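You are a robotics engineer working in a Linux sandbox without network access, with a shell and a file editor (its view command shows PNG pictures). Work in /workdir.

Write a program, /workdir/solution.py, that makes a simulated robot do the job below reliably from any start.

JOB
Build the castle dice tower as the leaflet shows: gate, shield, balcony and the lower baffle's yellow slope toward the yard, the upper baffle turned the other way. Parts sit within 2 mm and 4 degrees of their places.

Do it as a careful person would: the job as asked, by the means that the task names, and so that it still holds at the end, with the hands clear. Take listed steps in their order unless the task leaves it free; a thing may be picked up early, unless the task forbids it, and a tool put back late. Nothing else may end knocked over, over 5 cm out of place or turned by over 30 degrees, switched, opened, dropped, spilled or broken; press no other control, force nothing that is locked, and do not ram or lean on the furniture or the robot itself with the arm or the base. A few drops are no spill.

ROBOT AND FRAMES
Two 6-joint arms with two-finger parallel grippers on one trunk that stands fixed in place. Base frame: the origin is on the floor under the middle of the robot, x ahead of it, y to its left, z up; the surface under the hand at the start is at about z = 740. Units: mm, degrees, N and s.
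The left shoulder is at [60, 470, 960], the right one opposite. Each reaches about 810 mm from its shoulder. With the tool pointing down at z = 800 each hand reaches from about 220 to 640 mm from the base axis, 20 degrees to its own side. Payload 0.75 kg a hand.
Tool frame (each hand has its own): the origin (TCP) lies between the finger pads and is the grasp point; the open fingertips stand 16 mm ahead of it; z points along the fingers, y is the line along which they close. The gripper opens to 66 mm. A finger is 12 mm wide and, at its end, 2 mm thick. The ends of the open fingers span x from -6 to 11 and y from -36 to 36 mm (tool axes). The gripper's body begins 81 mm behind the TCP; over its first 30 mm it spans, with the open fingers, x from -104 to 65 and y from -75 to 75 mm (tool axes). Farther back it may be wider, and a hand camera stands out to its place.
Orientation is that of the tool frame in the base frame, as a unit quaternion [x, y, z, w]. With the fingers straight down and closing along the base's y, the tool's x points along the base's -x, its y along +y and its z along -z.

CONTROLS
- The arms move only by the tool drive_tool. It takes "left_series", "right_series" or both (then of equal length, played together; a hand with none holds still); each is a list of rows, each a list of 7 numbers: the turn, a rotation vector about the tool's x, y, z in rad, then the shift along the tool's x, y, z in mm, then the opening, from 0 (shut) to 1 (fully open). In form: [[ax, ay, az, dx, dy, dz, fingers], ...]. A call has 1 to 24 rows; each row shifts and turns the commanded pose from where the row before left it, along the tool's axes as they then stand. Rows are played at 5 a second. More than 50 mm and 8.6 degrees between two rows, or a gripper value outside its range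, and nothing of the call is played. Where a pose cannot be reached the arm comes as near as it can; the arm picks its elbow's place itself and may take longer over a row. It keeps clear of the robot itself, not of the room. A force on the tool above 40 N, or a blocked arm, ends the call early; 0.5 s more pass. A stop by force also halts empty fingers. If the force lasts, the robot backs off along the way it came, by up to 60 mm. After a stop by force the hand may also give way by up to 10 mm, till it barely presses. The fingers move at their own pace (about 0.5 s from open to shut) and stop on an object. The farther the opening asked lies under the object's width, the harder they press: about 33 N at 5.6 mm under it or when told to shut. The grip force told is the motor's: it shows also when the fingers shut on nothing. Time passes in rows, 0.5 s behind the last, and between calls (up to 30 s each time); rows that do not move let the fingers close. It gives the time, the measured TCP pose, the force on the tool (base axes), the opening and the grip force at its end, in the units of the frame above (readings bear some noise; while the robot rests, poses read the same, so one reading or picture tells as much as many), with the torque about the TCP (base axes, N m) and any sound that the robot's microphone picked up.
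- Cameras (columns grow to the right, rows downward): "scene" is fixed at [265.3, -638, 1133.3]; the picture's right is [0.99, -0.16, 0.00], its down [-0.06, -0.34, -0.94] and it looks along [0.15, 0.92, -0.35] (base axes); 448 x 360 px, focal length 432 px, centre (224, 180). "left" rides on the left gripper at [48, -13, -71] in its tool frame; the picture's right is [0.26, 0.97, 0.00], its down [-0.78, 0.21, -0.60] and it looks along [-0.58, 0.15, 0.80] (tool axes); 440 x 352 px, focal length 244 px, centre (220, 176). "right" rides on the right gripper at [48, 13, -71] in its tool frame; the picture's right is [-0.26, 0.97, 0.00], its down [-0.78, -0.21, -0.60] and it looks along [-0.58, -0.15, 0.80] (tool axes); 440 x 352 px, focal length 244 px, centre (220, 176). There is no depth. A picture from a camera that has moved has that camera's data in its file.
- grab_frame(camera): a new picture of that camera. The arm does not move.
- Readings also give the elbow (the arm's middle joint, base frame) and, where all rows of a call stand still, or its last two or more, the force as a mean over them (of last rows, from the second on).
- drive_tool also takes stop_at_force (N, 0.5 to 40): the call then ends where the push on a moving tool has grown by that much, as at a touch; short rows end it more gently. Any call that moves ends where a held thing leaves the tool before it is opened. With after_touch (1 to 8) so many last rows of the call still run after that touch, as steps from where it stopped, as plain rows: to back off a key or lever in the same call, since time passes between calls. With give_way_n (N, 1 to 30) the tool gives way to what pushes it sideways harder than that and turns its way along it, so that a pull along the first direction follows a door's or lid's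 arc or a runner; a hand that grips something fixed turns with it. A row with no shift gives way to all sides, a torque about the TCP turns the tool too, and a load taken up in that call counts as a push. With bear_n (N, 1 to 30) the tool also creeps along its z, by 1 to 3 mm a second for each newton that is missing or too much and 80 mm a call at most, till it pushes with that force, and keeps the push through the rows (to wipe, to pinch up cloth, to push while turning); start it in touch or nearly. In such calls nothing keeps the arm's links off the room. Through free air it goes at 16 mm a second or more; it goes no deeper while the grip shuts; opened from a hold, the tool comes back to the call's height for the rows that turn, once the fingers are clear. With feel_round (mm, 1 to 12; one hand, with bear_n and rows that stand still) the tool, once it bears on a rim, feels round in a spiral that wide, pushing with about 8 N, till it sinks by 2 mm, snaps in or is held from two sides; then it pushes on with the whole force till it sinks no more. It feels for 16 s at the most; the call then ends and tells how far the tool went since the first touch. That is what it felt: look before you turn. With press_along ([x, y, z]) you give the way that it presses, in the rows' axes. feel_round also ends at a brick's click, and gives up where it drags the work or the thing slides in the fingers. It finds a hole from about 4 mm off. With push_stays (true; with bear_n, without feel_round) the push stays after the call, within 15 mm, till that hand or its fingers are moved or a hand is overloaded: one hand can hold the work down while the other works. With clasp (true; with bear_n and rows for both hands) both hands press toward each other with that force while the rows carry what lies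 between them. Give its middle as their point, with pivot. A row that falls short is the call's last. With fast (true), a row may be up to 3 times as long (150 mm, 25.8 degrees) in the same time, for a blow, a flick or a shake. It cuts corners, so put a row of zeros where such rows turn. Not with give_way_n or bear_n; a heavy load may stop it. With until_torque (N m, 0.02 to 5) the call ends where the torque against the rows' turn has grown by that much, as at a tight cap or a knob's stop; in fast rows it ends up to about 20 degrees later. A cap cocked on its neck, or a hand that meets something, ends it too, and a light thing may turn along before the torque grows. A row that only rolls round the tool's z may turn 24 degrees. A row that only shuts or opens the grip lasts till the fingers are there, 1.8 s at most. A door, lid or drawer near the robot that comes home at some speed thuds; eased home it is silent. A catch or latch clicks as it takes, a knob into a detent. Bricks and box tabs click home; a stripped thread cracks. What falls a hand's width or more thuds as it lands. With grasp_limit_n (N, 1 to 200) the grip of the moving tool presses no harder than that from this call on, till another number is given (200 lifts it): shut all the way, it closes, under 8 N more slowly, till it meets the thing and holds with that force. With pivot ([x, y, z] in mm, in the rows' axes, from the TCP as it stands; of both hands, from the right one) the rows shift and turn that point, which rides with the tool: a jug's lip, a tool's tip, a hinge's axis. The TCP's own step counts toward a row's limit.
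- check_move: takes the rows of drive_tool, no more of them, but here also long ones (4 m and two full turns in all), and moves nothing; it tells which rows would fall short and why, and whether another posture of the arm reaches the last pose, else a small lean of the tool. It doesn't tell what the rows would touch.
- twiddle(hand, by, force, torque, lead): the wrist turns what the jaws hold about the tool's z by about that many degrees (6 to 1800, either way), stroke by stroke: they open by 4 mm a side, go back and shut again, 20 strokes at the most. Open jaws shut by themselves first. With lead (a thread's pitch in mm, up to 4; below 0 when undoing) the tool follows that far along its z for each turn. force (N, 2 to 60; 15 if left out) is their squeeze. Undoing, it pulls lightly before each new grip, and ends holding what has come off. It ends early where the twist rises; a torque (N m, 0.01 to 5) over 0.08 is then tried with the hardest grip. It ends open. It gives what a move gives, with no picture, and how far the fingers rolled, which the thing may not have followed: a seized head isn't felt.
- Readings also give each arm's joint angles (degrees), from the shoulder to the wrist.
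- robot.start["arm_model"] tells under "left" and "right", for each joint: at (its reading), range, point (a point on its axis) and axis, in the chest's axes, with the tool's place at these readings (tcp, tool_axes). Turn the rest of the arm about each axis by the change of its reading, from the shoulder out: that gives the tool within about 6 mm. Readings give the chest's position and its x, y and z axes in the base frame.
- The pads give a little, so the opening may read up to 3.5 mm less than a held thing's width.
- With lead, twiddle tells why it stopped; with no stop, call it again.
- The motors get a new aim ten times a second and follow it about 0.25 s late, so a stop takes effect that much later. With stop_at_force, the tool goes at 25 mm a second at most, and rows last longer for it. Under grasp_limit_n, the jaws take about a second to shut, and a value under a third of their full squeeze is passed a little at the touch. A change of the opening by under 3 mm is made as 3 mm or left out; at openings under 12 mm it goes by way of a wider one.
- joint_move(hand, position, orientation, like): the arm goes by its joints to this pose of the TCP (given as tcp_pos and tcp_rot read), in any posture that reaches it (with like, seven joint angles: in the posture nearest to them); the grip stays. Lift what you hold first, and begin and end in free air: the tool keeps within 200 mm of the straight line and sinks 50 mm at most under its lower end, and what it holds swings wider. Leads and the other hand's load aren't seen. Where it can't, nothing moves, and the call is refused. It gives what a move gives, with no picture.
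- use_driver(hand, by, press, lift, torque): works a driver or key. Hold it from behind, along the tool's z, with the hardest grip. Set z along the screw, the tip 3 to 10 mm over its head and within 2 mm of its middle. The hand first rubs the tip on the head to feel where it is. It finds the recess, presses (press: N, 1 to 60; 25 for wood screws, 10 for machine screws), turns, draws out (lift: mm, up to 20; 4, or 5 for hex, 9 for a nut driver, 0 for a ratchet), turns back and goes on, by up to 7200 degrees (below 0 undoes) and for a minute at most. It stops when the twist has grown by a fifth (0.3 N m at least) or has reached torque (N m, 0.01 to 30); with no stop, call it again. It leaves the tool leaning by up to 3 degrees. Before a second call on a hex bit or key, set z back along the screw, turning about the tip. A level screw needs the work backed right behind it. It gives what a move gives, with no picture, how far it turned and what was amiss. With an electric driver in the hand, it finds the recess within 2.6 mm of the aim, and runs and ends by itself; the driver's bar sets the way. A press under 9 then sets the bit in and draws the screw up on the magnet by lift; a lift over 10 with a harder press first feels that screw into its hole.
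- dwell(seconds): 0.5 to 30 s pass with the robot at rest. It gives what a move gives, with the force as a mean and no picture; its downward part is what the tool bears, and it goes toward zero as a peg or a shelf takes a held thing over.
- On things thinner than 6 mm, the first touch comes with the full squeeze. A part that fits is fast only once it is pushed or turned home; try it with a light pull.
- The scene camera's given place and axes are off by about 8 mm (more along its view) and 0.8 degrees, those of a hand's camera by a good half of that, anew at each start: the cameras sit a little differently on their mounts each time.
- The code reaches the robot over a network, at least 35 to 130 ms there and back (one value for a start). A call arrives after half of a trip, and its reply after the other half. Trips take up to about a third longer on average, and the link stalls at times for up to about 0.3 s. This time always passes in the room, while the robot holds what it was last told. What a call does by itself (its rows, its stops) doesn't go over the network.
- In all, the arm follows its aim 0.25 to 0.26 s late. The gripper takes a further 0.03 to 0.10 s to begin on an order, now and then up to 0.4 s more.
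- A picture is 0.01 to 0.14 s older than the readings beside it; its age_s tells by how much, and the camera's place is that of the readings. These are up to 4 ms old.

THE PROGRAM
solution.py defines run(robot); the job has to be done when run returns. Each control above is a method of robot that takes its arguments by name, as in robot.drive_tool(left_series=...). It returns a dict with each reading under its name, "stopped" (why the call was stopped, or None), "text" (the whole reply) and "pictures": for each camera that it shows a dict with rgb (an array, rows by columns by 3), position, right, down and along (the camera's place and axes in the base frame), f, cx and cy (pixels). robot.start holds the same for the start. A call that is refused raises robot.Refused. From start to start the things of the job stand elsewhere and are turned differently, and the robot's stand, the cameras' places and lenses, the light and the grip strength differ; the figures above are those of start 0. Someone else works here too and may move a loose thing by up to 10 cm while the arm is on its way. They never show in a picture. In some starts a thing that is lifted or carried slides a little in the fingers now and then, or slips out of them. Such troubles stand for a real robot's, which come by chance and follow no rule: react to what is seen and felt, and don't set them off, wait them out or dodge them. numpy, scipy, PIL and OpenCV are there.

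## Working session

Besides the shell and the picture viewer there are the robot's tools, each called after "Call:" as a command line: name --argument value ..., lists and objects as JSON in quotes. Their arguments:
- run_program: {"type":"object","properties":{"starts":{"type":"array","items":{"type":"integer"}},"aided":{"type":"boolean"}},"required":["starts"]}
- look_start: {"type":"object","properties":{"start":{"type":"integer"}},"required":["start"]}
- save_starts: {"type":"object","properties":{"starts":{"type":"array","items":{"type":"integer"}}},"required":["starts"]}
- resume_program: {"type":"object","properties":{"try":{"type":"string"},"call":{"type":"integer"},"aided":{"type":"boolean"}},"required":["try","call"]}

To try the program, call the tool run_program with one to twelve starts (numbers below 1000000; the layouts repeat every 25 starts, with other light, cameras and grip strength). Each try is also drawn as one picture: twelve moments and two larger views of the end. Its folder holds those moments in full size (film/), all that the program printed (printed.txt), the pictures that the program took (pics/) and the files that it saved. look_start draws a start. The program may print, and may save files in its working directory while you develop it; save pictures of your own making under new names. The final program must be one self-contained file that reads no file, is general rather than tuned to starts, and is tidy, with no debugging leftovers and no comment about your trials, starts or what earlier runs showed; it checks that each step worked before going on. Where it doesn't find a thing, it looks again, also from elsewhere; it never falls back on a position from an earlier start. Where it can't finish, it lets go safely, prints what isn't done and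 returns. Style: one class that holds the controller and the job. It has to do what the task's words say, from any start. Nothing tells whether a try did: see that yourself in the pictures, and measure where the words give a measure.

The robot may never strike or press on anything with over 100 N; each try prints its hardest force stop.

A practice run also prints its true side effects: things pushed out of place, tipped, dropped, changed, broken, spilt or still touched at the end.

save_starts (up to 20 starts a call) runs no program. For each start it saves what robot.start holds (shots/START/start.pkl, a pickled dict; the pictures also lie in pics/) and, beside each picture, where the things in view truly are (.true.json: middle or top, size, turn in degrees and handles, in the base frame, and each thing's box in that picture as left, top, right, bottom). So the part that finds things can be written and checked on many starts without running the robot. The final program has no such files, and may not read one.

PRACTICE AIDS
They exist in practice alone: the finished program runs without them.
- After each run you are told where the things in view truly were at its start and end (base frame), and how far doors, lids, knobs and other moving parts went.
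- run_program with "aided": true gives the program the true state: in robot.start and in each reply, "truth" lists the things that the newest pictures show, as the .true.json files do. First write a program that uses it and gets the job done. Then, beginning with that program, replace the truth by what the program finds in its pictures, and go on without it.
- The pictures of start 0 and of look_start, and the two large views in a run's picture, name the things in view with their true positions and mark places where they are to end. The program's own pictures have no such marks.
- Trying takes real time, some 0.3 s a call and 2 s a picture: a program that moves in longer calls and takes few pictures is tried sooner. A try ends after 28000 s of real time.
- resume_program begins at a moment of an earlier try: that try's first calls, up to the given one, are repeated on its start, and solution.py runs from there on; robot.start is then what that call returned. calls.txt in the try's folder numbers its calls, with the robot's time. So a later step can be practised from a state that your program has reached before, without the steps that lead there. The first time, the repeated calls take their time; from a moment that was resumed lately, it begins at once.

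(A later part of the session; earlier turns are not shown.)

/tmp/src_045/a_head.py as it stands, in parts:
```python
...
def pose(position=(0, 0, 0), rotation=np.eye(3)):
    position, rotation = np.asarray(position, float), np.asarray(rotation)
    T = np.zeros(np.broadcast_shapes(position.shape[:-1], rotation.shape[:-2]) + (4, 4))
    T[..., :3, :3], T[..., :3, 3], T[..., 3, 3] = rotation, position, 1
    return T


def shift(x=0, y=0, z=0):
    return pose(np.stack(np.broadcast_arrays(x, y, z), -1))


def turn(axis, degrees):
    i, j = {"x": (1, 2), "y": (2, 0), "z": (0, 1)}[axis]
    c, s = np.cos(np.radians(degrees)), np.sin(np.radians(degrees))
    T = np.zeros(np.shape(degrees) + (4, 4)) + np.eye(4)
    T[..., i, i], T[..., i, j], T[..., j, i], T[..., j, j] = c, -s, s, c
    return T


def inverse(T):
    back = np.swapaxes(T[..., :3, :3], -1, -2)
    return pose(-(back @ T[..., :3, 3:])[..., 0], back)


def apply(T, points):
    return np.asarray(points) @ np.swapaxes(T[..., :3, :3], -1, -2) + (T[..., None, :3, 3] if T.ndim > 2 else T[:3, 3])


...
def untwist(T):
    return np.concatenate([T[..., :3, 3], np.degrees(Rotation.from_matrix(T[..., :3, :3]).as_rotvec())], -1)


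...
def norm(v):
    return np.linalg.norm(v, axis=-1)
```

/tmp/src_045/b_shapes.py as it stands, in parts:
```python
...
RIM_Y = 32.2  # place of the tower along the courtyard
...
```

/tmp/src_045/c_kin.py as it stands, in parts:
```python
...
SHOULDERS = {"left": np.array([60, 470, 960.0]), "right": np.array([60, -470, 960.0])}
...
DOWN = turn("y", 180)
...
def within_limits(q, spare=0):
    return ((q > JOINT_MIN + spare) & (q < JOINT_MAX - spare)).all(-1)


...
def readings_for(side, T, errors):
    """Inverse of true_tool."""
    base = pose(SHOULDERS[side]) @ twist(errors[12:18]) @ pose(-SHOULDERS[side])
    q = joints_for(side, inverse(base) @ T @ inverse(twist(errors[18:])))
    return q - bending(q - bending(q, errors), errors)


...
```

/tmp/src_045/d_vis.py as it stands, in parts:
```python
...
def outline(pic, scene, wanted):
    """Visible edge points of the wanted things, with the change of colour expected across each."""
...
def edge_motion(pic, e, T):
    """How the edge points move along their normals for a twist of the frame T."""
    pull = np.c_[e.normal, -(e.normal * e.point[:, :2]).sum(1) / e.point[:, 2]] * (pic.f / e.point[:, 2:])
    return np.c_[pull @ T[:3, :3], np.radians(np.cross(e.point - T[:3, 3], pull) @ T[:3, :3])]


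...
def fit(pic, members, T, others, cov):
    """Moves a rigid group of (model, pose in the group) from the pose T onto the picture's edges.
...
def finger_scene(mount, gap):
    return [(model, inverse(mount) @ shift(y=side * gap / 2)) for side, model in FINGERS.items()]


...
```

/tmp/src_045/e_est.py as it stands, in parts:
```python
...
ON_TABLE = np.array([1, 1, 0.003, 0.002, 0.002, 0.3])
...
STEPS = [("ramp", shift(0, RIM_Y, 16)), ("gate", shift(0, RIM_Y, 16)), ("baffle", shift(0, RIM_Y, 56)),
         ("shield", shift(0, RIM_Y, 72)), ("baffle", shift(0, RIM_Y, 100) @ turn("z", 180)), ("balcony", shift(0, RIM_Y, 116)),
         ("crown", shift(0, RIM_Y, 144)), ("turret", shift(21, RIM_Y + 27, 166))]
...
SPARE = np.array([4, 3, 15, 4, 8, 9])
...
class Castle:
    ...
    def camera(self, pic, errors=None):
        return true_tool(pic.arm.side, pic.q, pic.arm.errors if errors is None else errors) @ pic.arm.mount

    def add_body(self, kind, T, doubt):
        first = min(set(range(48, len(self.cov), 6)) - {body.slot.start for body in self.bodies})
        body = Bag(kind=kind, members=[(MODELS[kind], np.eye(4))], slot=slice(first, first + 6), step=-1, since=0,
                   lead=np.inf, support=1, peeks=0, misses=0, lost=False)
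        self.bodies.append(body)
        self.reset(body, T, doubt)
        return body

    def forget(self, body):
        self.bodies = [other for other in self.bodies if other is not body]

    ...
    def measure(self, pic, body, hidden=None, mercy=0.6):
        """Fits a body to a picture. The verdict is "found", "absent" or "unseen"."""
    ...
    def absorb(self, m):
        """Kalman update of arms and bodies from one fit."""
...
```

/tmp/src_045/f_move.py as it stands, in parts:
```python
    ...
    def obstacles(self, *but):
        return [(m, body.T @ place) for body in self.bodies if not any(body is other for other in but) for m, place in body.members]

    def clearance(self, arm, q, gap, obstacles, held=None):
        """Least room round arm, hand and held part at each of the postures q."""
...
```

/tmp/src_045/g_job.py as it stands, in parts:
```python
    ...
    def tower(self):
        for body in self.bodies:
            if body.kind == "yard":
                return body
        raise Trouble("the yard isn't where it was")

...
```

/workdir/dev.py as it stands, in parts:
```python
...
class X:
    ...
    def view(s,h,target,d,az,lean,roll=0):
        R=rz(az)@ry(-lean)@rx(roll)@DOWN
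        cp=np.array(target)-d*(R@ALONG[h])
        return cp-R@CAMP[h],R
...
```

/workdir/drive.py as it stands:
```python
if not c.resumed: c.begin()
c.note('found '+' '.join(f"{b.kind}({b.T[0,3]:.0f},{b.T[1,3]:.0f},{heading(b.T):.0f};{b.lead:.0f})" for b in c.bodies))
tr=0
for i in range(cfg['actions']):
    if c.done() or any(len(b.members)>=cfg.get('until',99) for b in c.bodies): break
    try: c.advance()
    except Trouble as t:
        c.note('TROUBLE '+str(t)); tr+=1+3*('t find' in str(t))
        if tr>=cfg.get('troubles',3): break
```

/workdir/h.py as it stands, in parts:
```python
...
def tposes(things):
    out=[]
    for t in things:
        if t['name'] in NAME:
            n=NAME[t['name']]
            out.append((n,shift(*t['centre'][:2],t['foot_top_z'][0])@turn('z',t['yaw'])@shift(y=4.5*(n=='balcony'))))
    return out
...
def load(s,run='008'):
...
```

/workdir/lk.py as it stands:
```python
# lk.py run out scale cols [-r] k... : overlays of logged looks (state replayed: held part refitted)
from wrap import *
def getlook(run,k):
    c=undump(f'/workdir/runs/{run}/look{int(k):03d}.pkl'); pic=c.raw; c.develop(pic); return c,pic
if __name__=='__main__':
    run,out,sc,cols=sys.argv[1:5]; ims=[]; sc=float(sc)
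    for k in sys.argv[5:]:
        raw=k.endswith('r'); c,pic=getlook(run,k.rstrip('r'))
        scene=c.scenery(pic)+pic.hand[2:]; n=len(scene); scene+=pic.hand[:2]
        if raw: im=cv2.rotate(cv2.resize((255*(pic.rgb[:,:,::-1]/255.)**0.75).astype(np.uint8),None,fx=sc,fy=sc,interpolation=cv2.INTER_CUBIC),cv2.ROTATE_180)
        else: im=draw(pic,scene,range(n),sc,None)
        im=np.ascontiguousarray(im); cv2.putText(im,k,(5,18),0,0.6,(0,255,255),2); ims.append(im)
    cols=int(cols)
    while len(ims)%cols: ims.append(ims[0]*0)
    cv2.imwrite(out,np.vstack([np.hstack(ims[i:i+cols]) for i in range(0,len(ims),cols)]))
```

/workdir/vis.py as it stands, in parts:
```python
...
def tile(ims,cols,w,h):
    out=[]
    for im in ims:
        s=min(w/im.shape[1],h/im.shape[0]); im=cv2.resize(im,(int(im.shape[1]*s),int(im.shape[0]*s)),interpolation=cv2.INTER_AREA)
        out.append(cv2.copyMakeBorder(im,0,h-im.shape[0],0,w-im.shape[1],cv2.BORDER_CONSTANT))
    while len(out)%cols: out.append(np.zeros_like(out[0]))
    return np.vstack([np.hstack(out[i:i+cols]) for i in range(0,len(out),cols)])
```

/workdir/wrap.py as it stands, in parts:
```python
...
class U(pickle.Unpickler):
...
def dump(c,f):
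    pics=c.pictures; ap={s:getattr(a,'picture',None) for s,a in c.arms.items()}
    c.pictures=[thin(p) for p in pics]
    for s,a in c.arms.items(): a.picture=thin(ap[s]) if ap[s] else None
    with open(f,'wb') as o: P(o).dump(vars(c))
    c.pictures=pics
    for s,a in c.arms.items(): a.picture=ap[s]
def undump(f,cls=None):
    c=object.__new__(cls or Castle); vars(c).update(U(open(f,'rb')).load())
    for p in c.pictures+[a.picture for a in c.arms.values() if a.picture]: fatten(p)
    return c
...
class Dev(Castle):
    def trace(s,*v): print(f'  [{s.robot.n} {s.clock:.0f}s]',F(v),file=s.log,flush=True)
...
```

Call:
run_program --starts '[12,13,14,15,16,17,18,19,20,21,22,23]'

```text
start 12: the program ran to its end; ended at 552 s after 328 calls; force stops 0; side effects: none; picture: runs/045_start12/film.png
truly, at the start (base frame, mm): castle courtyard middle [444.0, 3.0, 754.0], turned -95.0 degrees; beige ramp middle [550.0, 105.0, 755.0], turned -156.0 degrees; gate storey middle [372.0, 190.0, 762.0], turned 17.0 degrees; baffle floor middle [505.0, 203.0, 750.0], turned 40.0 degrees; shield storey middle [431.0, -99.0, 756.0], turned 106.0 degrees; baffle floor middle [521.0, 342.0, 750.0], turned 166.0 degrees; balcony storey middle [484.0, -225.0, 756.0], turned 55.0 degrees; battlements middle [536.0, -120.0, 755.0], turned 21.0 degrees; red roofed turret middle [317.0, -167.0, 758.0], turned -11.0 degrees; leaflet middle [736.0, -1.0, 873.0], turned -102.0 degrees
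truly, at the end (base frame, mm): castle courtyard middle [290.0, -5.0, 754.0], turned -80.0 degrees; beige ramp middle [321.0, 1.0, 771.0], turned -80.0 degrees; gate storey middle [322.0, 1.0, 778.0], turned -80.0 degrees; baffle floor middle [322.0, 1.0, 806.0], turned -80.0 degrees; shield storey middle [322.0, 1.0, 828.0], turned -80.0 degrees; baffle floor middle [322.0, 1.0, 850.0], turned 100.0 degrees; balcony storey middle [318.0, 1.0, 872.0], turned -80.0 degrees; battlements middle [322.0, 1.0, 899.0], turned -80.0 degrees; red roofed turret middle [352.0, -15.0, 924.0], turned 11.0 degrees
  42.9 s  sliding the yard with the right hand
  86.0 s  moving the crown with the right hand
 116.9 s  putting the ramp on with the left hand
 166.3 s  putting the gate on with the left hand
 217.6 s  putting the baffle on with the left hand
 266.4 s  putting the shield on with the right hand
 323.6 s  putting the baffle on with the left hand
 413.0 s  putting the balcony on with the right hand
 460.0 s  putting the crown on with the right hand
 507.6 s  putting the turret on with the right hand
The tower is built.

start 13: the program ran to its end; ended at 549 s after 302 calls; force stops 0; side effects: none; picture: runs/045_start13/film.png
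truly, at the start (base frame, mm): castle courtyard middle [566.0, 66.0, 754.0], turned -1.0 degrees; beige ramp middle [521.0, 185.0, 755.0], turned -87.0 degrees; gate storey middle [384.0, 220.0, 762.0], turned -57.0 degrees; baffle floor middle [424.0, 462.0, 750.0], turned 11.0 degrees; shield storey middle [571.0, 263.0, 756.0], turned -177.0 degrees; baffle floor middle [400.0, 326.0, 750.0], turned 80.0 degrees; balcony storey middle [445.0, -181.0, 756.0], turned 127.0 degrees; battlements middle [432.0, 26.0, 755.0], turned 176.0 degrees; red roofed turret middle [311.0, 148.0, 758.0], turned 134.0 degrees; leaflet middle [778.0, 188.0, 873.0], turned -95.0 degrees
truly, at the end (base frame, mm): castle courtyard middle [321.0, -14.0, 754.0], turned 60.0 degrees; gate storey middle [293.0, 2.0, 778.0], turned 60.0 degrees; baffle floor middle [293.0, 2.0, 850.0], turned -120.0 degrees; shield storey middle [293.0, 2.0, 828.0], turned 60.0 degrees; baffle floor middle [293.0, 2.0, 806.0], turned 60.0 degrees; balcony storey middle [297.0, 0.0, 872.0], turned 60.0 degrees; battlements middle [293.0, 2.0, 899.0], turned 61.0 degrees; red roofed turret middle [281.0, 34.0, 924.0], turned 109.0 degrees
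  44.4 s  taking another look at the shield
  70.5 s  still looking for: baffle
  93.0 s  moving the crown with the left hand
 146.3 s  sliding the yard with the left hand
 178.9 s  putting the ramp on with the left hand
 229.8 s  putting the gate on with the left hand
 290.2 s  putting the baffle on with the left hand
 331.7 s  putting the shield on with the left hand
 371.2 s  putting the baffle on with the left hand
 415.7 s  putting the balcony on with the right hand
 464.4 s  putting the crown on with the left hand
 508.3 s  putting the turret on with the left hand
The tower is built.

start 14: the program ran to its end; ended at 587 s after 343 calls; force stops 0; side effects: none; picture: runs/045_start14/film.png
truly, at the start (base frame, mm): castle courtyard middle [499.0, 97.0, 754.0], turned -107.0 degrees; beige ramp middle [293.0, -71.0, 755.0], turned -34.0 degrees; gate storey middle [482.0, 396.0, 762.0], turned -146.0 degrees; baffle floor middle [512.0, 266.0, 750.0], turned 93.0 degrees; shield storey middle [314.0, 68.0, 756.0], turned -145.0 degrees; baffle floor middle [581.0, 448.0, 750.0], turned 40.0 degrees; balcony storey middle [325.0, 172.0, 756.0], turned 170.0 degrees; battlements middle [459.0, -88.0, 755.0], turned -22.0 degrees; red roofed turret middle [559.0, -49.0, 758.0], turned 51.0 degrees
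truly, at the end (base frame, mm): castle courtyard middle [279.0, -28.0, 754.0], turned -9.0 degrees; beige ramp middle [284.0, 3.0, 771.0], turned -9.0 degrees; gate storey middle [284.0, 4.0, 778.0], turned -9.0 degrees; baffle floor middle [285.0, 4.0, 806.0], turned -9.0 degrees; shield storey middle [285.0, 4.0, 828.0], turned -9.0 degrees; baffle floor middle [285.0, 5.0, 850.0], turned 171.0 degrees; balcony storey middle [285.0, 0.0, 872.0], turned -9.0 degrees; battlements middle [285.0, 4.0, 899.0], turned -9.0 degrees; red roofed turret middle [311.0, 27.0, 924.0], turned -63.0 degrees
  42.7 s  moving the ramp with the right hand
  85.7 s  moving the shield with the left hand
 128.1 s  sliding the yard with the left hand
 162.6 s  moving the turret with the right hand
 173.8 s  the turret isn't where it was
 173.8 s  moving the turret with the right hand
 206.8 s  putting the ramp on with the right hand
 255.6 s  putting the gate on with the left hand
 310.6 s  putting the baffle on with the left hand
 356.2 s  putting the shield on with the left hand
 396.3 s  putting the baffle on with the left hand
 455.6 s  putting the balcony on with the left hand
 498.1 s  putting the crown on with the right hand
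 546.2 s  putting the turret on with the right hand
The tower is built.

start 15: the program ran to its end; ended at 603 s after 353 calls; force stops 0; side effects: none; picture: runs/045_start15/film.png
truly, at the start (base frame, mm): castle courtyard middle [476.0, 36.0, 754.0], turned -92.0 degrees; beige ramp middle [297.0, 213.0, 755.0], turned -102.0 degrees; gate storey middle [420.0, 172.0, 762.0], turned 98.0 degrees; baffle floor middle [420.0, 299.0, 750.0], turned -90.0 degrees; shield storey middle [386.0, -83.0, 756.0], turned 159.0 degrees; baffle floor middle [506.0, 245.0, 750.0], turned 9.0 degrees; balcony storey middle [450.0, -216.0, 756.0], turned -162.0 degrees; battlements middle [510.0, -79.0, 755.0], turned 68.0 degrees; red roofed turret middle [617.0, -84.0, 758.0], turned -70.0 degrees
truly, at the end (base frame, mm): castle courtyard middle [277.0, 21.0, 754.0], turned -89.0 degrees; beige ramp middle [308.0, 22.0, 771.0], turned -89.0 degrees; gate storey middle [309.0, 22.0, 778.0], turned -89.0 degrees; baffle floor middle [309.0, 22.0, 806.0], turned -89.0 degrees; shield storey middle [309.0, 22.0, 828.0], turned -89.0 degrees; baffle floor middle [309.0, 22.0, 850.0], turned 91.0 degrees; balcony storey middle [305.0, 22.0, 872.0], turned -89.0 degrees; battlements middle [310.0, 22.0, 899.0], turned -89.0 degrees; red roofed turret middle [336.0, 1.0, 924.0], turned 113.0 degrees
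  42.7 s  taking another look at the shield
  63.5 s  sliding the yard with the left hand
 101.3 s  moving the crown with the right hand
 138.8 s  moving the turret with the right hand
 175.2 s  putting the ramp on with the left hand
 220.5 s  putting the gate on with the left hand
 272.2 s  putting the baffle on with the left hand
 316.1 s  putting the shield on with the right hand
 361.3 s  putting the baffle on with the left hand
 408.8 s  putting the balcony on with the right hand
 460.9 s  putting the crown on with the right hand
 516.0 s  putting the turret on with the right hand
The tower is built.

start 16: the program ran to its end; ended at 629 s after 360 calls; force stops 0; side effects: none; picture: runs/045_start16/film.png
truly, at the start (base frame, mm): castle courtyard middle [469.0, 198.0, 754.0], turned 112.0 degrees; beige ramp middle [300.0, 220.0, 755.0], turned -6.0 degrees; gate storey middle [392.0, 358.0, 762.0], turned -46.0 degrees; baffle floor middle [481.0, 459.0, 750.0], turned -64.0 degrees; shield storey middle [486.0, 64.0, 756.0], turned 83.0 degrees; baffle floor middle [597.0, 425.0, 750.0], turned -143.0 degrees; balcony storey middle [493.0, -139.0, 756.0], turned 121.0 degrees; battlements middle [580.0, 92.0, 755.0], turned -82.0 degrees; red roofed turret middle [354.0, 91.0, 758.0], turned -174.0 degrees
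truly, at the end (base frame, mm): castle courtyard middle [289.0, 33.0, 754.0], turned 169.0 degrees; gate storey middle [283.0, 1.0, 778.0], turned 170.0 degrees; baffle floor middle [284.0, 1.0, 806.0], turned 170.0 degrees; shield storey middle [284.0, 1.0, 828.0], turned 170.0 degrees; baffle floor middle [284.0, 1.0, 850.0], turned -10.0 degrees; balcony storey middle [285.0, 5.0, 872.0], turned 170.0 degrees; battlements middle [285.0, 0.0, 899.0], turned 170.0 degrees; red roofed turret middle [259.0, -22.0, 924.0], turned 24.0 degrees
  43.1 s  moving the turret with the left hand
  97.8 s  sliding the yard with the left hand
 131.8 s  moving the crown with the left hand
 162.6 s  the crown slipped out of the left hand
 169.7 s  taking another look at the crown
 180.3 s  putting the ramp on with the left hand
 230.9 s  putting the gate on with the left hand
 283.9 s  putting the baffle on with the left hand
 326.3 s  putting the shield on with the left hand
 384.3 s  putting the baffle on with the left hand
 436.9 s  putting the balcony on with the right hand
 534.5 s  putting the crown on with the left hand
 580.4 s  putting the turret on with the left hand
The tower is built.

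start 17: the program ran to its end; ended at 603 s after 361 calls; force stops 0; side effects: none; picture: runs/045_start17/film.png
truly, at the start (base frame, mm): castle courtyard middle [528.0, -14.0, 754.0], turned -120.0 degrees; beige ramp middle [426.0, 183.0, 755.0], turned -41.0 degrees; gate storey middle [476.0, 323.0, 762.0], turned -63.0 degrees; baffle floor middle [582.0, 196.0, 750.0], turned 154.0 degrees; shield storey middle [458.0, -273.0, 756.0], turned 78.0 degrees; baffle floor middle [726.0, 290.0, 750.0], turned -5.0 degrees; balcony storey middle [315.0, -52.0, 756.0], turned -94.0 degrees; battlements middle [428.0, -169.0, 755.0], turned 151.0 degrees; red roofed turret middle [518.0, 120.0, 758.0], turned 172.0 degrees
truly, at the end (base frame, mm): castle courtyard middle [286.0, 20.0, 754.0], turned -180.0 degrees; gate storey middle [286.0, -12.0, 778.0], turned -180.0 degrees; baffle floor middle [286.0, -12.0, 850.0], turned 0.0 degrees; shield storey middle [286.0, -12.0, 828.0], turned 180.0 degrees; baffle floor middle [286.0, -12.0, 806.0], turned -180.0 degrees; balcony storey middle [286.0, -8.0, 872.0], turned 180.0 degrees; battlements middle [285.0, -12.0, 899.0], turned 180.0 degrees; red roofed turret middle [264.0, -38.0, 924.0], turned -112.0 degrees
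  42.5 s  moving the balcony with the right hand
  87.1 s  sliding the yard with the left hand
 117.8 s  moving the baffle with the left hand
 142.7 s  moving the baffle with the left hand
 176.3 s  putting the ramp on with the left hand
 214.7 s  putting the gate on with the left hand
 262.0 s  putting the baffle on with the left hand
 309.7 s  putting the shield on with the right hand
 349.4 s  putting the baffle on with the left hand
 397.7 s  putting the balcony on with the right hand
 463.6 s  putting the crown on with the right hand
 502.9 s  putting the turret on with the left hand
The tower is built.

start 18: the program ran to its end; ended at 718 s after 394 calls; force stops 0; side effects: none; picture: runs/045_start18/film.png
truly, at the start (base frame, mm): castle courtyard middle [465.0, -70.0, 754.0], turned -104.0 degrees; beige ramp middle [586.0, 120.0, 755.0], turned -51.0 degrees; gate storey middle [394.0, 249.0, 762.0], turned 166.0 degrees; baffle floor middle [638.0, 27.0, 750.0], turned -21.0 degrees; shield storey middle [391.0, 45.0, 756.0], turned 176.0 degrees; baffle floor middle [561.0, 272.0, 750.0], turned -73.0 degrees; balcony storey middle [621.0, -134.0, 756.0], turned 66.0 degrees; battlements middle [455.0, -232.0, 755.0], turned -9.0 degrees; red roofed turret middle [689.0, -239.0, 758.0], turned -22.0 degrees
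truly, at the end (base frame, mm): castle courtyard middle [291.0, 30.0, 754.0], turned -180.0 degrees; gate storey middle [291.0, -2.0, 778.0], turned -180.0 degrees; baffle floor middle [291.0, -2.0, 806.0], turned -180.0 degrees; shield storey middle [291.0, -2.0, 828.0], turned -180.0 degrees; baffle floor middle [291.0, -2.0, 850.0], turned 1.0 degrees; balcony storey middle [291.0, 2.0, 872.0], turned -179.0 degrees; battlements middle [291.0, -3.0, 899.0], turned -179.0 degrees; red roofed turret middle [270.0, -30.0, 924.0], turned -144.0 degrees
  43.4 s  taking another look at the balcony
  72.4 s  still looking for: yard, shield
  95.7 s  moving the shield with the left hand
 152.0 s  sliding the yard with the right hand
 184.2 s  moving the ramp with the left hand
 228.0 s  moving the balcony with the right hand
 255.6 s  moving the baffle with the left hand
 264.7 s  the baffle isn't where it was
 279.0 s  moving the baffle with the left hand
 311.3 s  moving the turret with the right hand
 349.1 s  putting the ramp on with the left hand
 394.4 s  putting the gate on with the left hand
 442.2 s  putting the baffle on with the left hand
 486.8 s  putting the shield on with the left hand
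 535.1 s  putting the baffle on with the left hand
 575.3 s  putting the balcony on with the right hand
 623.3 s  putting the crown on with the right hand
 669.4 s  putting the turret on with the right hand
The tower is built.

start 19: the program ran to its end; ended at 534 s after 304 calls; force stops 0; side effects: none; picture: runs/045_start19/film.png
truly, at the start (base frame, mm): castle courtyard middle [558.0, 1.0, 754.0], turned 96.0 degrees; beige ramp middle [363.0, 151.0, 755.0], turned -9.0 degrees; gate storey middle [427.0, 285.0, 762.0], turned -161.0 degrees; baffle floor middle [535.0, 160.0, 750.0], turned -177.0 degrees; shield storey middle [472.0, -170.0, 756.0], turned -68.0 degrees; baffle floor middle [380.0, -11.0, 750.0], turned -120.0 degrees; balcony storey middle [455.0, -296.0, 756.0], turned 138.0 degrees; battlements middle [617.0, -204.0, 755.0], turned -77.0 degrees; red roofed turret middle [400.0, -123.0, 758.0], turned -163.0 degrees
truly, at the end (base frame, mm): castle courtyard middle [327.0, 2.0, 754.0], turned 99.0 degrees; gate storey middle [296.0, -2.0, 778.0], turned 98.0 degrees; baffle floor middle [297.0, -2.0, 850.0], turned -82.0 degrees; shield storey middle [296.0, -2.0, 828.0], turned 98.0 degrees; baffle floor middle [296.0, -2.0, 806.0], turned 98.0 degrees; balcony storey middle [301.0, -1.0, 872.0], turned 99.0 degrees; battlements middle [296.0, -2.0, 899.0], turned 98.0 degrees; red roofed turret middle [267.0, 16.0, 924.0], turned -154.0 degrees
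  44.9 s  moving the baffle with the right hand
  96.4 s  sliding the yard with the right hand
 126.3 s  putting the ramp on with the left hand
 169.6 s  putting the gate on with the left hand
 253.0 s  putting the baffle on with the right hand
 298.9 s  putting the shield on with the right hand
 343.0 s  putting the baffle on with the left hand
 392.2 s  putting the balcony on with the right hand
 438.1 s  putting the crown on with the right hand
 487.7 s  putting the turret on with the right hand
The tower is built.

start 20: the program ran to its end; ended at 547 s after 301 calls; force stops 0; side effects: none; picture: runs/045_start20/film.png
truly, at the start (base frame, mm): castle courtyard middle [429.0, 53.0, 754.0], turned -93.0 degrees; beige ramp middle [490.0, 185.0, 755.0], turned -111.0 degrees; gate storey middle [702.0, 323.0, 762.0], turned 59.0 degrees; baffle floor middle [600.0, 175.0, 750.0], turned -141.0 degrees; shield storey middle [469.0, -308.0, 756.0], turned -162.0 degrees; baffle floor middle [550.0, 320.0, 750.0], turned -59.0 degrees; balcony storey middle [435.0, -171.0, 756.0], turned -144.0 degrees; battlements middle [562.0, -9.0, 755.0], turned -85.0 degrees; red roofed turret middle [537.0, -134.0, 758.0], turned 167.0 degrees
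truly, at the end (base frame, mm): castle courtyard middle [286.0, 30.0, 754.0], turned -170.0 degrees; gate storey middle [292.0, -1.0, 778.0], turned -170.0 degrees; baffle floor middle [292.0, -1.0, 806.0], turned -170.0 degrees; shield storey middle [292.0, -1.0, 828.0], turned -170.0 degrees; baffle floor middle [293.0, -1.0, 850.0], turned 11.0 degrees; balcony storey middle [292.0, 3.0, 872.0], turned -169.0 degrees; battlements middle [293.0, -2.0, 899.0], turned -169.0 degrees; red roofed turret middle [277.0, -32.0, 924.0], turned -155.0 degrees
  45.7 s  taking another look at the shield
  67.3 s  sliding the yard with the left hand
 104.1 s  moving the crown with the right hand
 150.2 s  moving the gate with the left hand
 181.3 s  putting the ramp on with the left hand
 219.9 s  putting the gate on with the left hand
 279.5 s  putting the baffle on with the left hand
 323.8 s  putting the shield on with the right hand
 371.7 s  putting the baffle on with the left hand
 417.1 s  putting the balcony on with the right hand
 464.3 s  putting the crown on with the right hand
 507.9 s  putting the turret on with the right hand
The tower is built.

start 21: the program ran to its end; ended at 587 s after 335 calls; force stops 0; side effects: none; picture: runs/045_start21/film.png
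truly, at the start (base frame, mm): castle courtyard middle [506.0, -38.0, 754.0], turned 25.0 degrees; beige ramp middle [365.0, 155.0, 755.0], turned -84.0 degrees; gate storey middle [607.0, 251.0, 762.0], turned 180.0 degrees; baffle floor middle [507.0, 229.0, 750.0], turned -146.0 degrees; shield storey middle [562.0, -366.0, 756.0], turned -123.0 degrees; baffle floor middle [407.0, 265.0, 750.0], turned -120.0 degrees; balcony storey middle [671.0, -257.0, 756.0], turned 91.0 degrees; battlements middle [554.0, -232.0, 755.0], turned -82.0 degrees; red roofed turret middle [382.0, -125.0, 758.0], turned -3.0 degrees
truly, at the end (base frame, mm): castle courtyard middle [330.0, -15.0, 754.0], turned 70.0 degrees; gate storey middle [300.0, -3.0, 778.0], turned 69.0 degrees; baffle floor middle [301.0, -3.0, 850.0], turned -111.0 degrees; shield storey middle [300.0, -3.0, 828.0], turned 69.0 degrees; baffle floor middle [300.0, -3.0, 806.0], turned 69.0 degrees; balcony storey middle [305.0, -4.0, 872.0], turned 69.0 degrees; battlements middle [301.0, -2.0, 899.0], turned 69.0 degrees; red roofed turret middle [284.0, 27.0, 924.0], turned 32.0 degrees
  42.4 s  sliding the yard with the right hand
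  80.4 s  moving the gate with the left hand
 105.3 s  the gate slipped out of the left hand
 115.4 s  taking another look at the gate
 128.5 s  moving the gate with the left hand
 155.6 s  moving the balcony with the right hand
 167.3 s  the balcony isn't where it was
 175.1 s  moving the balcony with the right hand
 206.4 s  putting the ramp on with the left hand
 252.5 s  putting the gate on with the left hand
 306.3 s  putting the baffle on with the left hand
 352.3 s  putting the shield on with the right hand
 406.9 s  putting the baffle on with the left hand
 457.6 s  putting the balcony on with the right hand
 501.0 s  putting the crown on with the right hand
 544.5 s  putting the turret on with the right hand
The tower is built.

start 22: the program ran to its end; ended at 530 s after 311 calls; force stops 0; side effects: none; picture: runs/045_start22/film.png
truly, at the start (base frame, mm): castle courtyard middle [526.0, 5.0, 754.0], turned 92.0 degrees; beige ramp middle [525.0, 162.0, 755.0], turned 81.0 degrees; gate storey middle [608.0, 322.0, 762.0], turned 14.0 degrees; baffle floor middle [387.0, 358.0, 750.0], turned -55.0 degrees; shield storey middle [325.0, 192.0, 756.0], turned -50.0 degrees; baffle floor middle [595.0, 453.0, 750.0], turned 131.0 degrees; balcony storey middle [561.0, -112.0, 756.0], turned -15.0 degrees; battlements middle [276.0, 15.0, 755.0], turned 64.0 degrees; red roofed turret middle [587.0, -182.0, 758.0], turned 20.0 degrees
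truly, at the end (base frame, mm): castle courtyard middle [328.0, 4.0, 754.0], turned 90.0 degrees; beige ramp middle [297.0, 4.0, 771.0], turned 90.0 degrees; gate storey middle [297.0, 4.0, 778.0], turned 90.0 degrees; baffle floor middle [296.0, 4.0, 806.0], turned 90.0 degrees; shield storey middle [297.0, 4.0, 828.0], turned 90.0 degrees; baffle floor middle [297.0, 4.0, 850.0], turned -90.0 degrees; balcony storey middle [302.0, 4.0, 872.0], turned 91.0 degrees; battlements middle [297.0, 4.0, 899.0], turned 91.0 degrees; red roofed turret middle [271.0, 25.0, 924.0], turned 48.0 degrees
  43.0 s  taking another look at the shield
  62.2 s  moving the crown with the right hand
  99.9 s  sliding the yard with the right hand
 130.4 s  putting the ramp on with the left hand
 180.4 s  putting the gate on with the left hand
 235.8 s  putting the baffle on with the left hand
 280.6 s  putting the shield on with the left hand
 331.0 s  putting the baffle on with the left hand
 378.6 s  putting the balcony on with the right hand
 436.0 s  putting the crown on with the right hand
 477.3 s  putting the turret on with the right hand
The tower is built.

start 23: the program ran to its end; ended at 706 s after 385 calls; force stops 0; side effects: none; picture: runs/045_start23/film.png
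truly, at the start (base frame, mm): castle courtyard middle [467.0, 213.0, 754.0], turned 7.0 degrees; beige ramp middle [388.0, 451.0, 755.0], turned -9.0 degrees; gate storey middle [602.0, 185.0, 762.0], turned 160.0 degrees; baffle floor middle [558.0, 369.0, 750.0], turned 128.0 degrees; shield storey middle [516.0, 79.0, 756.0], turned -113.0 degrees; baffle floor middle [238.0, 231.0, 750.0], turned -172.0 degrees; balcony storey middle [622.0, -95.0, 756.0], turned 31.0 degrees; battlements middle [387.0, -79.0, 755.0], turned -35.0 degrees; red roofed turret middle [327.0, 50.0, 758.0], turned 27.0 degrees; leaflet middle [761.0, 239.0, 873.0], turned -87.0 degrees
truly, at the end (base frame, mm): castle courtyard middle [298.0, -34.0, 754.0], turned 10.0 degrees; beige ramp middle [293.0, -3.0, 771.0], turned 10.0 degrees; gate storey middle [293.0, -2.0, 778.0], turned 10.0 degrees; baffle floor middle [294.0, -1.0, 850.0], turned -170.0 degrees; shield storey middle [294.0, -2.0, 828.0], turned 10.0 degrees; baffle floor middle [293.0, -2.0, 806.0], turned 10.0 degrees; balcony storey middle [295.0, -6.0, 872.0], turned 10.0 degrees; battlements middle [294.0, -1.0, 899.0], turned 10.0 degrees; red roofed turret middle [310.0, 29.0, 924.0], turned 125.0 degrees
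  44.6 s  taking another look at the gate
  67.9 s  moving the turret with the left hand
  99.4 s  moving the crown with the right hand
 135.3 s  moving the shield with the left hand
 181.1 s  sliding the yard with the left hand
 215.9 s  moving the baffle with the left hand
 249.9 s  moving the gate with the left hand
 286.5 s  moving the balcony with the right hand
 323.4 s  putting the ramp on with the left hand
 377.3 s  putting the gate on with the left hand
 424.6 s  putting the baffle on with the left hand
 460.4 s  putting the shield on with the left hand
 501.2 s  putting the baffle on with the left hand
 549.2 s  putting the balcony on with the right hand
 594.7 s  putting the crown on with the right hand
 656.2 s  putting the turret on with the left hand
The tower is built.
```

```bash
cd /workdir && ls runs/045_start16 && cat > t84.py <<'E'
from wrap import *
rows=[]
for d in sorted(glob.glob('runs/0[34]*_start*')):
    fs=sorted(glob.glob(d+'/look*.pkl'))
    if not fs: continue
    for f in fs[::-1][:3]:
        try: tr=U(open(f,'rb')).load()['truth']
        except Exception: continue
        P=tposes(tr or []); ks=dict(P)
        if 'yard' in ks and 'crown' in ks and abs(ks['crown'][2,3]-884)<2:
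            Y=ks['yard']; o=[]
            for k,place in STEPS[1:]:
                c=[untwist(inverse(Y@shift(*place[:3,3]))@T) for n,T in P if n==k and abs(T[2,3]-740-place[2,3])<3]
                o.append(c[0][:2] if c else [np.nan]*2)
            rows.append((d,np.array(o),Y)); break
O=np.array([r[1] for r in rows]); print(len(O))
print('yard frame mean',np.nanmean(O,0).T,'\nsd',np.nanstd(O,0).T)
W=np.array([r[1]@r[2][:2,:2].T for r in rows]); print('base frame mean',np.nanmean(W,0).T,'\nsd',np.nanstd(W,0).T)
print('share >2',np.nanmean(norm(O)>2,0)); print(np.sort(norm(O[:,5]))[-12:],np.sort(np.nan_to_num(norm(O[:,6])))[-12:])
print(tr[0])
E
python t84.py
```

```text
calls.txt
film
film.png
pics
printed.txt
solution.py
58
yard frame mean [[ 0.04 -0.02  0.13  0.12  0.04  0.07  0.3 ]
 [-0.22 -0.27 -0.29 -0.17 -0.09 -0.03 -0.35]] 
sd [[0.51 0.6  0.68 0.78 0.9  1.03 1.21]
 [0.5  0.52 0.59 0.73 0.86 0.84 1.02]]
base frame mean [[ 0.18  0.26  0.26  0.28  0.24  0.02  0.01]
 [ 0.16  0.11  0.21  0.12  0.09 -0.05  0.08]] 
sd [[0.52 0.56 0.68 0.78 0.92 0.98 1.17]
 [0.49 0.56 0.57 0.7  0.81 0.9  1.14]]
share >2 [0.   0.   0.02 0.03 0.1  0.14 0.24]
[1.77 1.8  1.82 1.97 2.02 2.08 2.15 2.19 2.27 2.33 2.46 2.72] [2.01 2.15 2.29 2.4  2.4  2.42 2.47 2.81 2.96 2.97 3.04 3.59]
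{'name': 'castle courtyard', 'centre': [332.0, -4.0, 754.0], 'size': [96.0, 152.0, 29.0], 'yaw': 81.0, 'tilt': 0, 'foot_top_z': [740.0, 769.0]}
```

View /workdir/runs/045_start16/film.png

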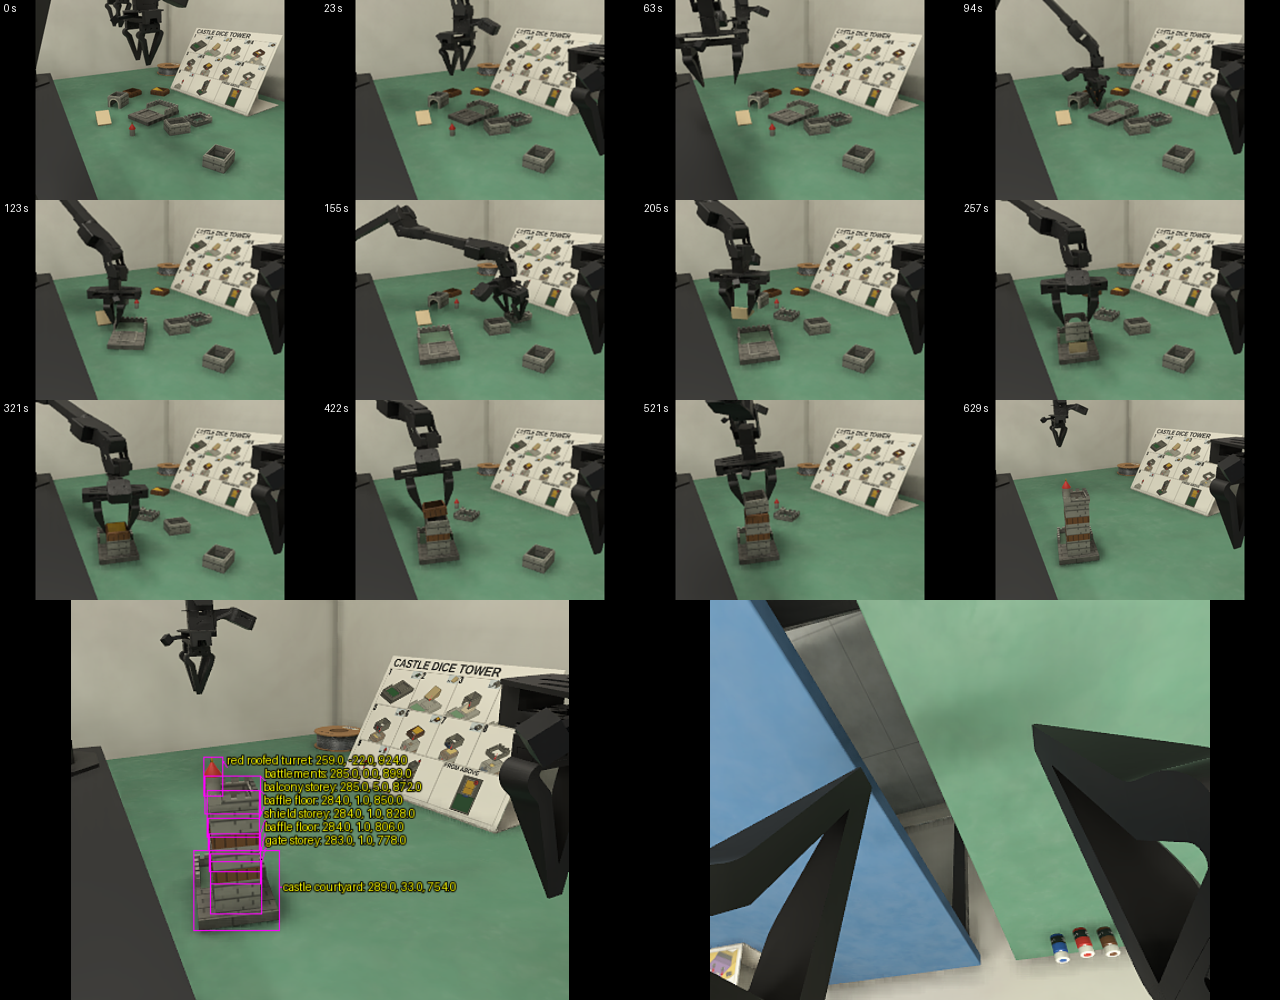

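```bash
cd /workdir && cat > t85.py <<'E'
# lean of the tower from the logged looks against truth
from lk import *
from multiprocessing import Pool
import copy
def lean(c,pic):
    tw=c.tower; mem=tw.members; c.forget(tw); out=[]
    groups=[mem[:3],mem[3:6],mem[6:8]]; bs=[]
    for g in groups:
        b=c.add_body('yard',tw.T,ON_TABLE*2); b.members=g; bs.append(b)
    for b in (bs[2],bs[0]):
        m=c.measure(pic,b,pic.hand_mask)
        if not getattr(m,'fit',None): return None
        c.absorb(m); out+= [m.fit.quality,m.fit.length]
    d=apply(inverse(bs[0].T)@bs[2].T,mem[7][1][:3,3])-[0,RIM_Y,144]
    return np.r_[d[:2],out]
def one(d):
    run=d[5:]; fs=sorted(glob.glob(d+'/look*.pkl')); R=[]
    for f in fs[::-1][:5]:
        try: c,pic=getlook(run,f[-7:-4])
        except Exception as e: continue
        ks=dict(tposes(c.truth or []))
        if not any(len(b.members)==8 for b in c.bodies) or 'yard' not in ks or 'crown' not in ks: continue
        if norm(c.camera(pic)[:2,3]-c.tower.T[:2,3])>150: continue
        t=(inverse(ks['yard'])@ks['crown'])[:2,3]-[0,32]
        e=lean(c,pic)
        if e is not None: R.append((run,len(fs)-int(f[-7:-4]),bool(pic.arm.held),t,e))
    return R
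if __name__=='__main__':
    R=sum(Pool(2).map(one,sorted(glob.glob('runs/0[34]*_start*'))),[]); pickle.dump(R,open('/tmp/lean.pkl','wb'))
    for k in range(5):
        t=np.array([r[3] for r in R if r[1]==k]); e=np.array([r[4] for r in R if r[1]==k])
        print(k,len(t),'sd truth',t.std(0),'sd est',e[:,:2].std(0),'diff',(e[:,:2]-t).mean(0),(e[:,:2]-t).std(0),'q',e[:,2:].mean(0))
E
time python t85.py
```

```text
0 46 sd truth [0.98 0.87] sd est [0.7  0.71] diff [-0.01 -0.14] [0.73 0.61] q [   0.49 1643.93    0.56  675.81]
1 48 sd truth [1.16 1.05] sd est [0.97 1.12] diff [-0.19 -0.22] [0.83 1.35] q [   0.47 1441.01    0.53  754.66]
2 49 sd truth [1.11 0.9 ] sd est [0.88 1.03] diff [-0.05 -0.2 ] [0.78 1.11] q [   0.46 1531.57    0.53  736.26]
3 51 sd truth [1.22 0.92] sd est [0.93 0.85] diff [0.07 0.06] [0.69 0.88] q [   0.47 1902.1     0.55  513.3 ]
4 24 sd truth [1.   1.17] sd est [0.82 1.35] diff [ 0.04 -0.14] [0.82 1.47] q [   0.46 1529.03    0.5   574.28]
real	1m44.602s
user	3m16.555s
sys	0m2.638s
```

```bash
cd /workdir && ls runs/044_start250/ck* | tail -2; cat > t86.py <<'E'
from wrap import *
PLAY=np.tile([0.3,0.3,0.3],7)
def J(c,arm,T):
    pic=Bag(**vars(arm.picture)); tw=c.tower; view=inverse(T@arm.mount)@tw.T; pic.up=view[:3,2]
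    e=outline(pic,[(m,view@p) for m,p in tw.members]+finger_scene(arm.mount,66),range(9))
    mo=edge_motion(pic,e,view@shift(y=RIM_Y))
    A=np.c_[mo,np.hstack([mo[:,[0,1,5]]*(e.thing>=k)[:,None] for k in range(2,9)])]
    w=e.weight*(e.thing!=1)/40
    I=(A.T*w)@A+np.diag(np.r_[1/np.array([3,3,3,.3,.3,1])**2,0*PLAY])
    return I[6:,6:]-I[6:,:6]@np.linalg.solve(I[:6,:6],I[:6,6:]),e
for run in ('044_start250/ck0286','044_start231/ck0352'):
  c=undump(f'runs/{run}.pkl'); R=[]
  for h,lean,dist,swing in itertools.product((0,30,60),(10,20,30,40,50),(110,140,170,200),(35,45,60)):
    I=np.diag(1/PLAY**2); ok=True; n=[]
    for arm in c.arms.values():
        T=pose(apply(c.tower.T,[0,RIM_Y,h]))@turn('z',-swing*np.sign(SHOULDERS[arm.side][1]))@DOWN@turn('y',-lean)@shift(z=-dist)
        q=readings_for(arm.side,T[None],arm.errors)
        if not within_limits(q,SPARE).all(): ok=False;break
        cl=c.clearance(arm,q,66,c.obstacles())[0]
        if cl<12: ok=False;break
        i,e=J(c,arm,T); I=I+i; n.append(np.bincount(e.thing,e.weight,9)[[0,2,7,8]].round())
    if ok:
        S=np.zeros((2,21)); S[0,0:18:3]=S[1,1:18:3]=1
        R.append((np.sqrt(np.trace(S@np.linalg.inv(I)@S.T)/2).round(3),h,lean,dist,swing,cl.round(),q[0].round(),n))
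  for r in sorted(R,key=lambda r:r[0])[:12]: print(*r)
  print()
E
python t86.py
```

```text
runs/044_start250/ck0262.pkl
runs/044_start250/ck0286.pkl
0.35 0 20 170 60 15.0 [ 65.  16. 103.  -0.  40.   8.] [array([2172.,  329., 1298.,  422.]), array([ 856.,  285., 1445.,  451.])]
0.358 0 20 170 35 12.0 [ 72.  19.  98. -14.  47.  49.] [array([1631.,  491., 1234.,  402.]), array([ 792.,  294., 1159.,  436.])]
0.365 0 30 140 60 25.0 [ 66.  15. 117.  -7.  17.  15.] [array([2412.,  404.,  587.,  299.]), array([1041.,  359.,  435.,  271.])]
0.377 30 30 140 60 23.0 [ 66.  11. 116.  -5.  23.  13.] [array([2108.,  367., 1060.,  382.]), array([ 668.,  308., 1074.,  427.])]
0.382 0 30 140 45 20.0 [ 72.  17. 114. -31.  25.  56.] [array([1966.,  419.,  520.,  293.]), array([701., 361., 424., 155.])]
0.383 30 40 110 35 15.0 [ 79.  19. 117. -65.  29. 102.] [array([1843.,  564.,  530.,  310.]), array([764., 418., 388., 260.])]
0.384 0 30 170 60 45.0 [ 66.   9. 119.  -6.  21.  14.] [array([2161.,  350.,  912.,  362.]), array([ 906.,  331., 1014.,  414.])]
0.384 30 30 140 35 24.0 [ 76.  16. 109. -31.  36.  67.] [array([1616.,  514.,  955.,  396.]), array([675., 313., 901., 426.])]
0.385 0 30 140 35 17.0 [ 76.  19. 110. -36.  32.  72.] [array([1828.,  531.,  533.,  229.]), array([925., 375., 400., 138.])]
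0.386 30 30 140 45 28.0 [ 72.  13. 113. -26.  29.  50.] [array([1801.,  387.,  946.,  400.]), array([ 352.,  307., 1003.,  418.])]
0.394 0 30 170 45 38.0 [ 73.  11. 116. -28.  28.  54.] [array([1841.,  369.,  810.,  394.]), array([657., 309., 926., 408.])]
0.394 30 40 110 45 17.0 [ 75.  17. 121. -72.  19.  98.] [array([2019.,  471.,  438.,  322.]), array([444., 411., 409., 305.])]

0.315 30 40 110 35 22.0 [ 74.  18. 119. -65.  24. 103.] [array([2139.,  652.,  608.,  397.]), array([1560.,  617.,  640.,   88.])]
0.324 0 30 140 45 16.0 [ 68.  15. 116. -26.  21.  51.] [array([2178.,  615.,  569.,  309.]), array([1346.,  570.,  569.,   80.])]
0.326 0 30 140 35 18.0 [ 71.  18. 112. -33.  28.  70.] [array([2529.,  595.,  569.,  295.]), array([1591.,  577.,  583.,   76.])]
0.331 0 40 140 35 15.0 [ 76.  17. 122. -70.  24. 109.] [array([2629.,  587.,  572.,  366.]), array([1586.,  541.,  594.,   96.])]
0.333 0 20 170 45 18.0 [ 65.  16. 103.  -7.  41.  31.] [array([1596.,  530., 1502.,  415.]), array([1269.,  524., 1405.,  378.])]
0.334 0 20 170 35 15.0 [ 68.  18. 100. -12.  44.  46.] [array([1729.,  492., 1485.,  411.]), array([1376.,  506., 1385.,  403.])]
0.335 30 20 140 45 13.0 [ 65.  17. 100.  -7.  42.  30.] [array([1318.,  540., 1547.,  425.]), array([1271.,  552., 1457.,  400.])]
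0.335 30 20 140 60 13.0 [ 61.  16. 101.   3.  40.   6.] [array([1228.,  582., 1621.,  421.]), array([1070.,  527., 1409.,  389.])]
0.342 30 20 140 35 12.0 [ 67.  19.  98. -11.  45.  45.] [array([1357.,  508., 1488.,  420.]), array([1320.,  525., 1404.,  415.])]
0.343 0 20 170 60 17.0 [ 61.  15. 104.   3.  39.   6.] [array([1369.,  559., 1523.,  408.]), array([1028.,  516., 1332.,  383.])]
0.349 60 30 110 60 16.0 [ 61.  12. 112.   2.  23.   6.] [array([1090.,  576., 1319.,  384.]), array([1137.,  487., 1187.,  398.])]
0.352 60 30 110 45 16.0 [ 67.  14. 110. -19.  27.  43.] [array([1204.,  563., 1267.,  402.]), array([1303.,  496., 1202.,  397.])]
```

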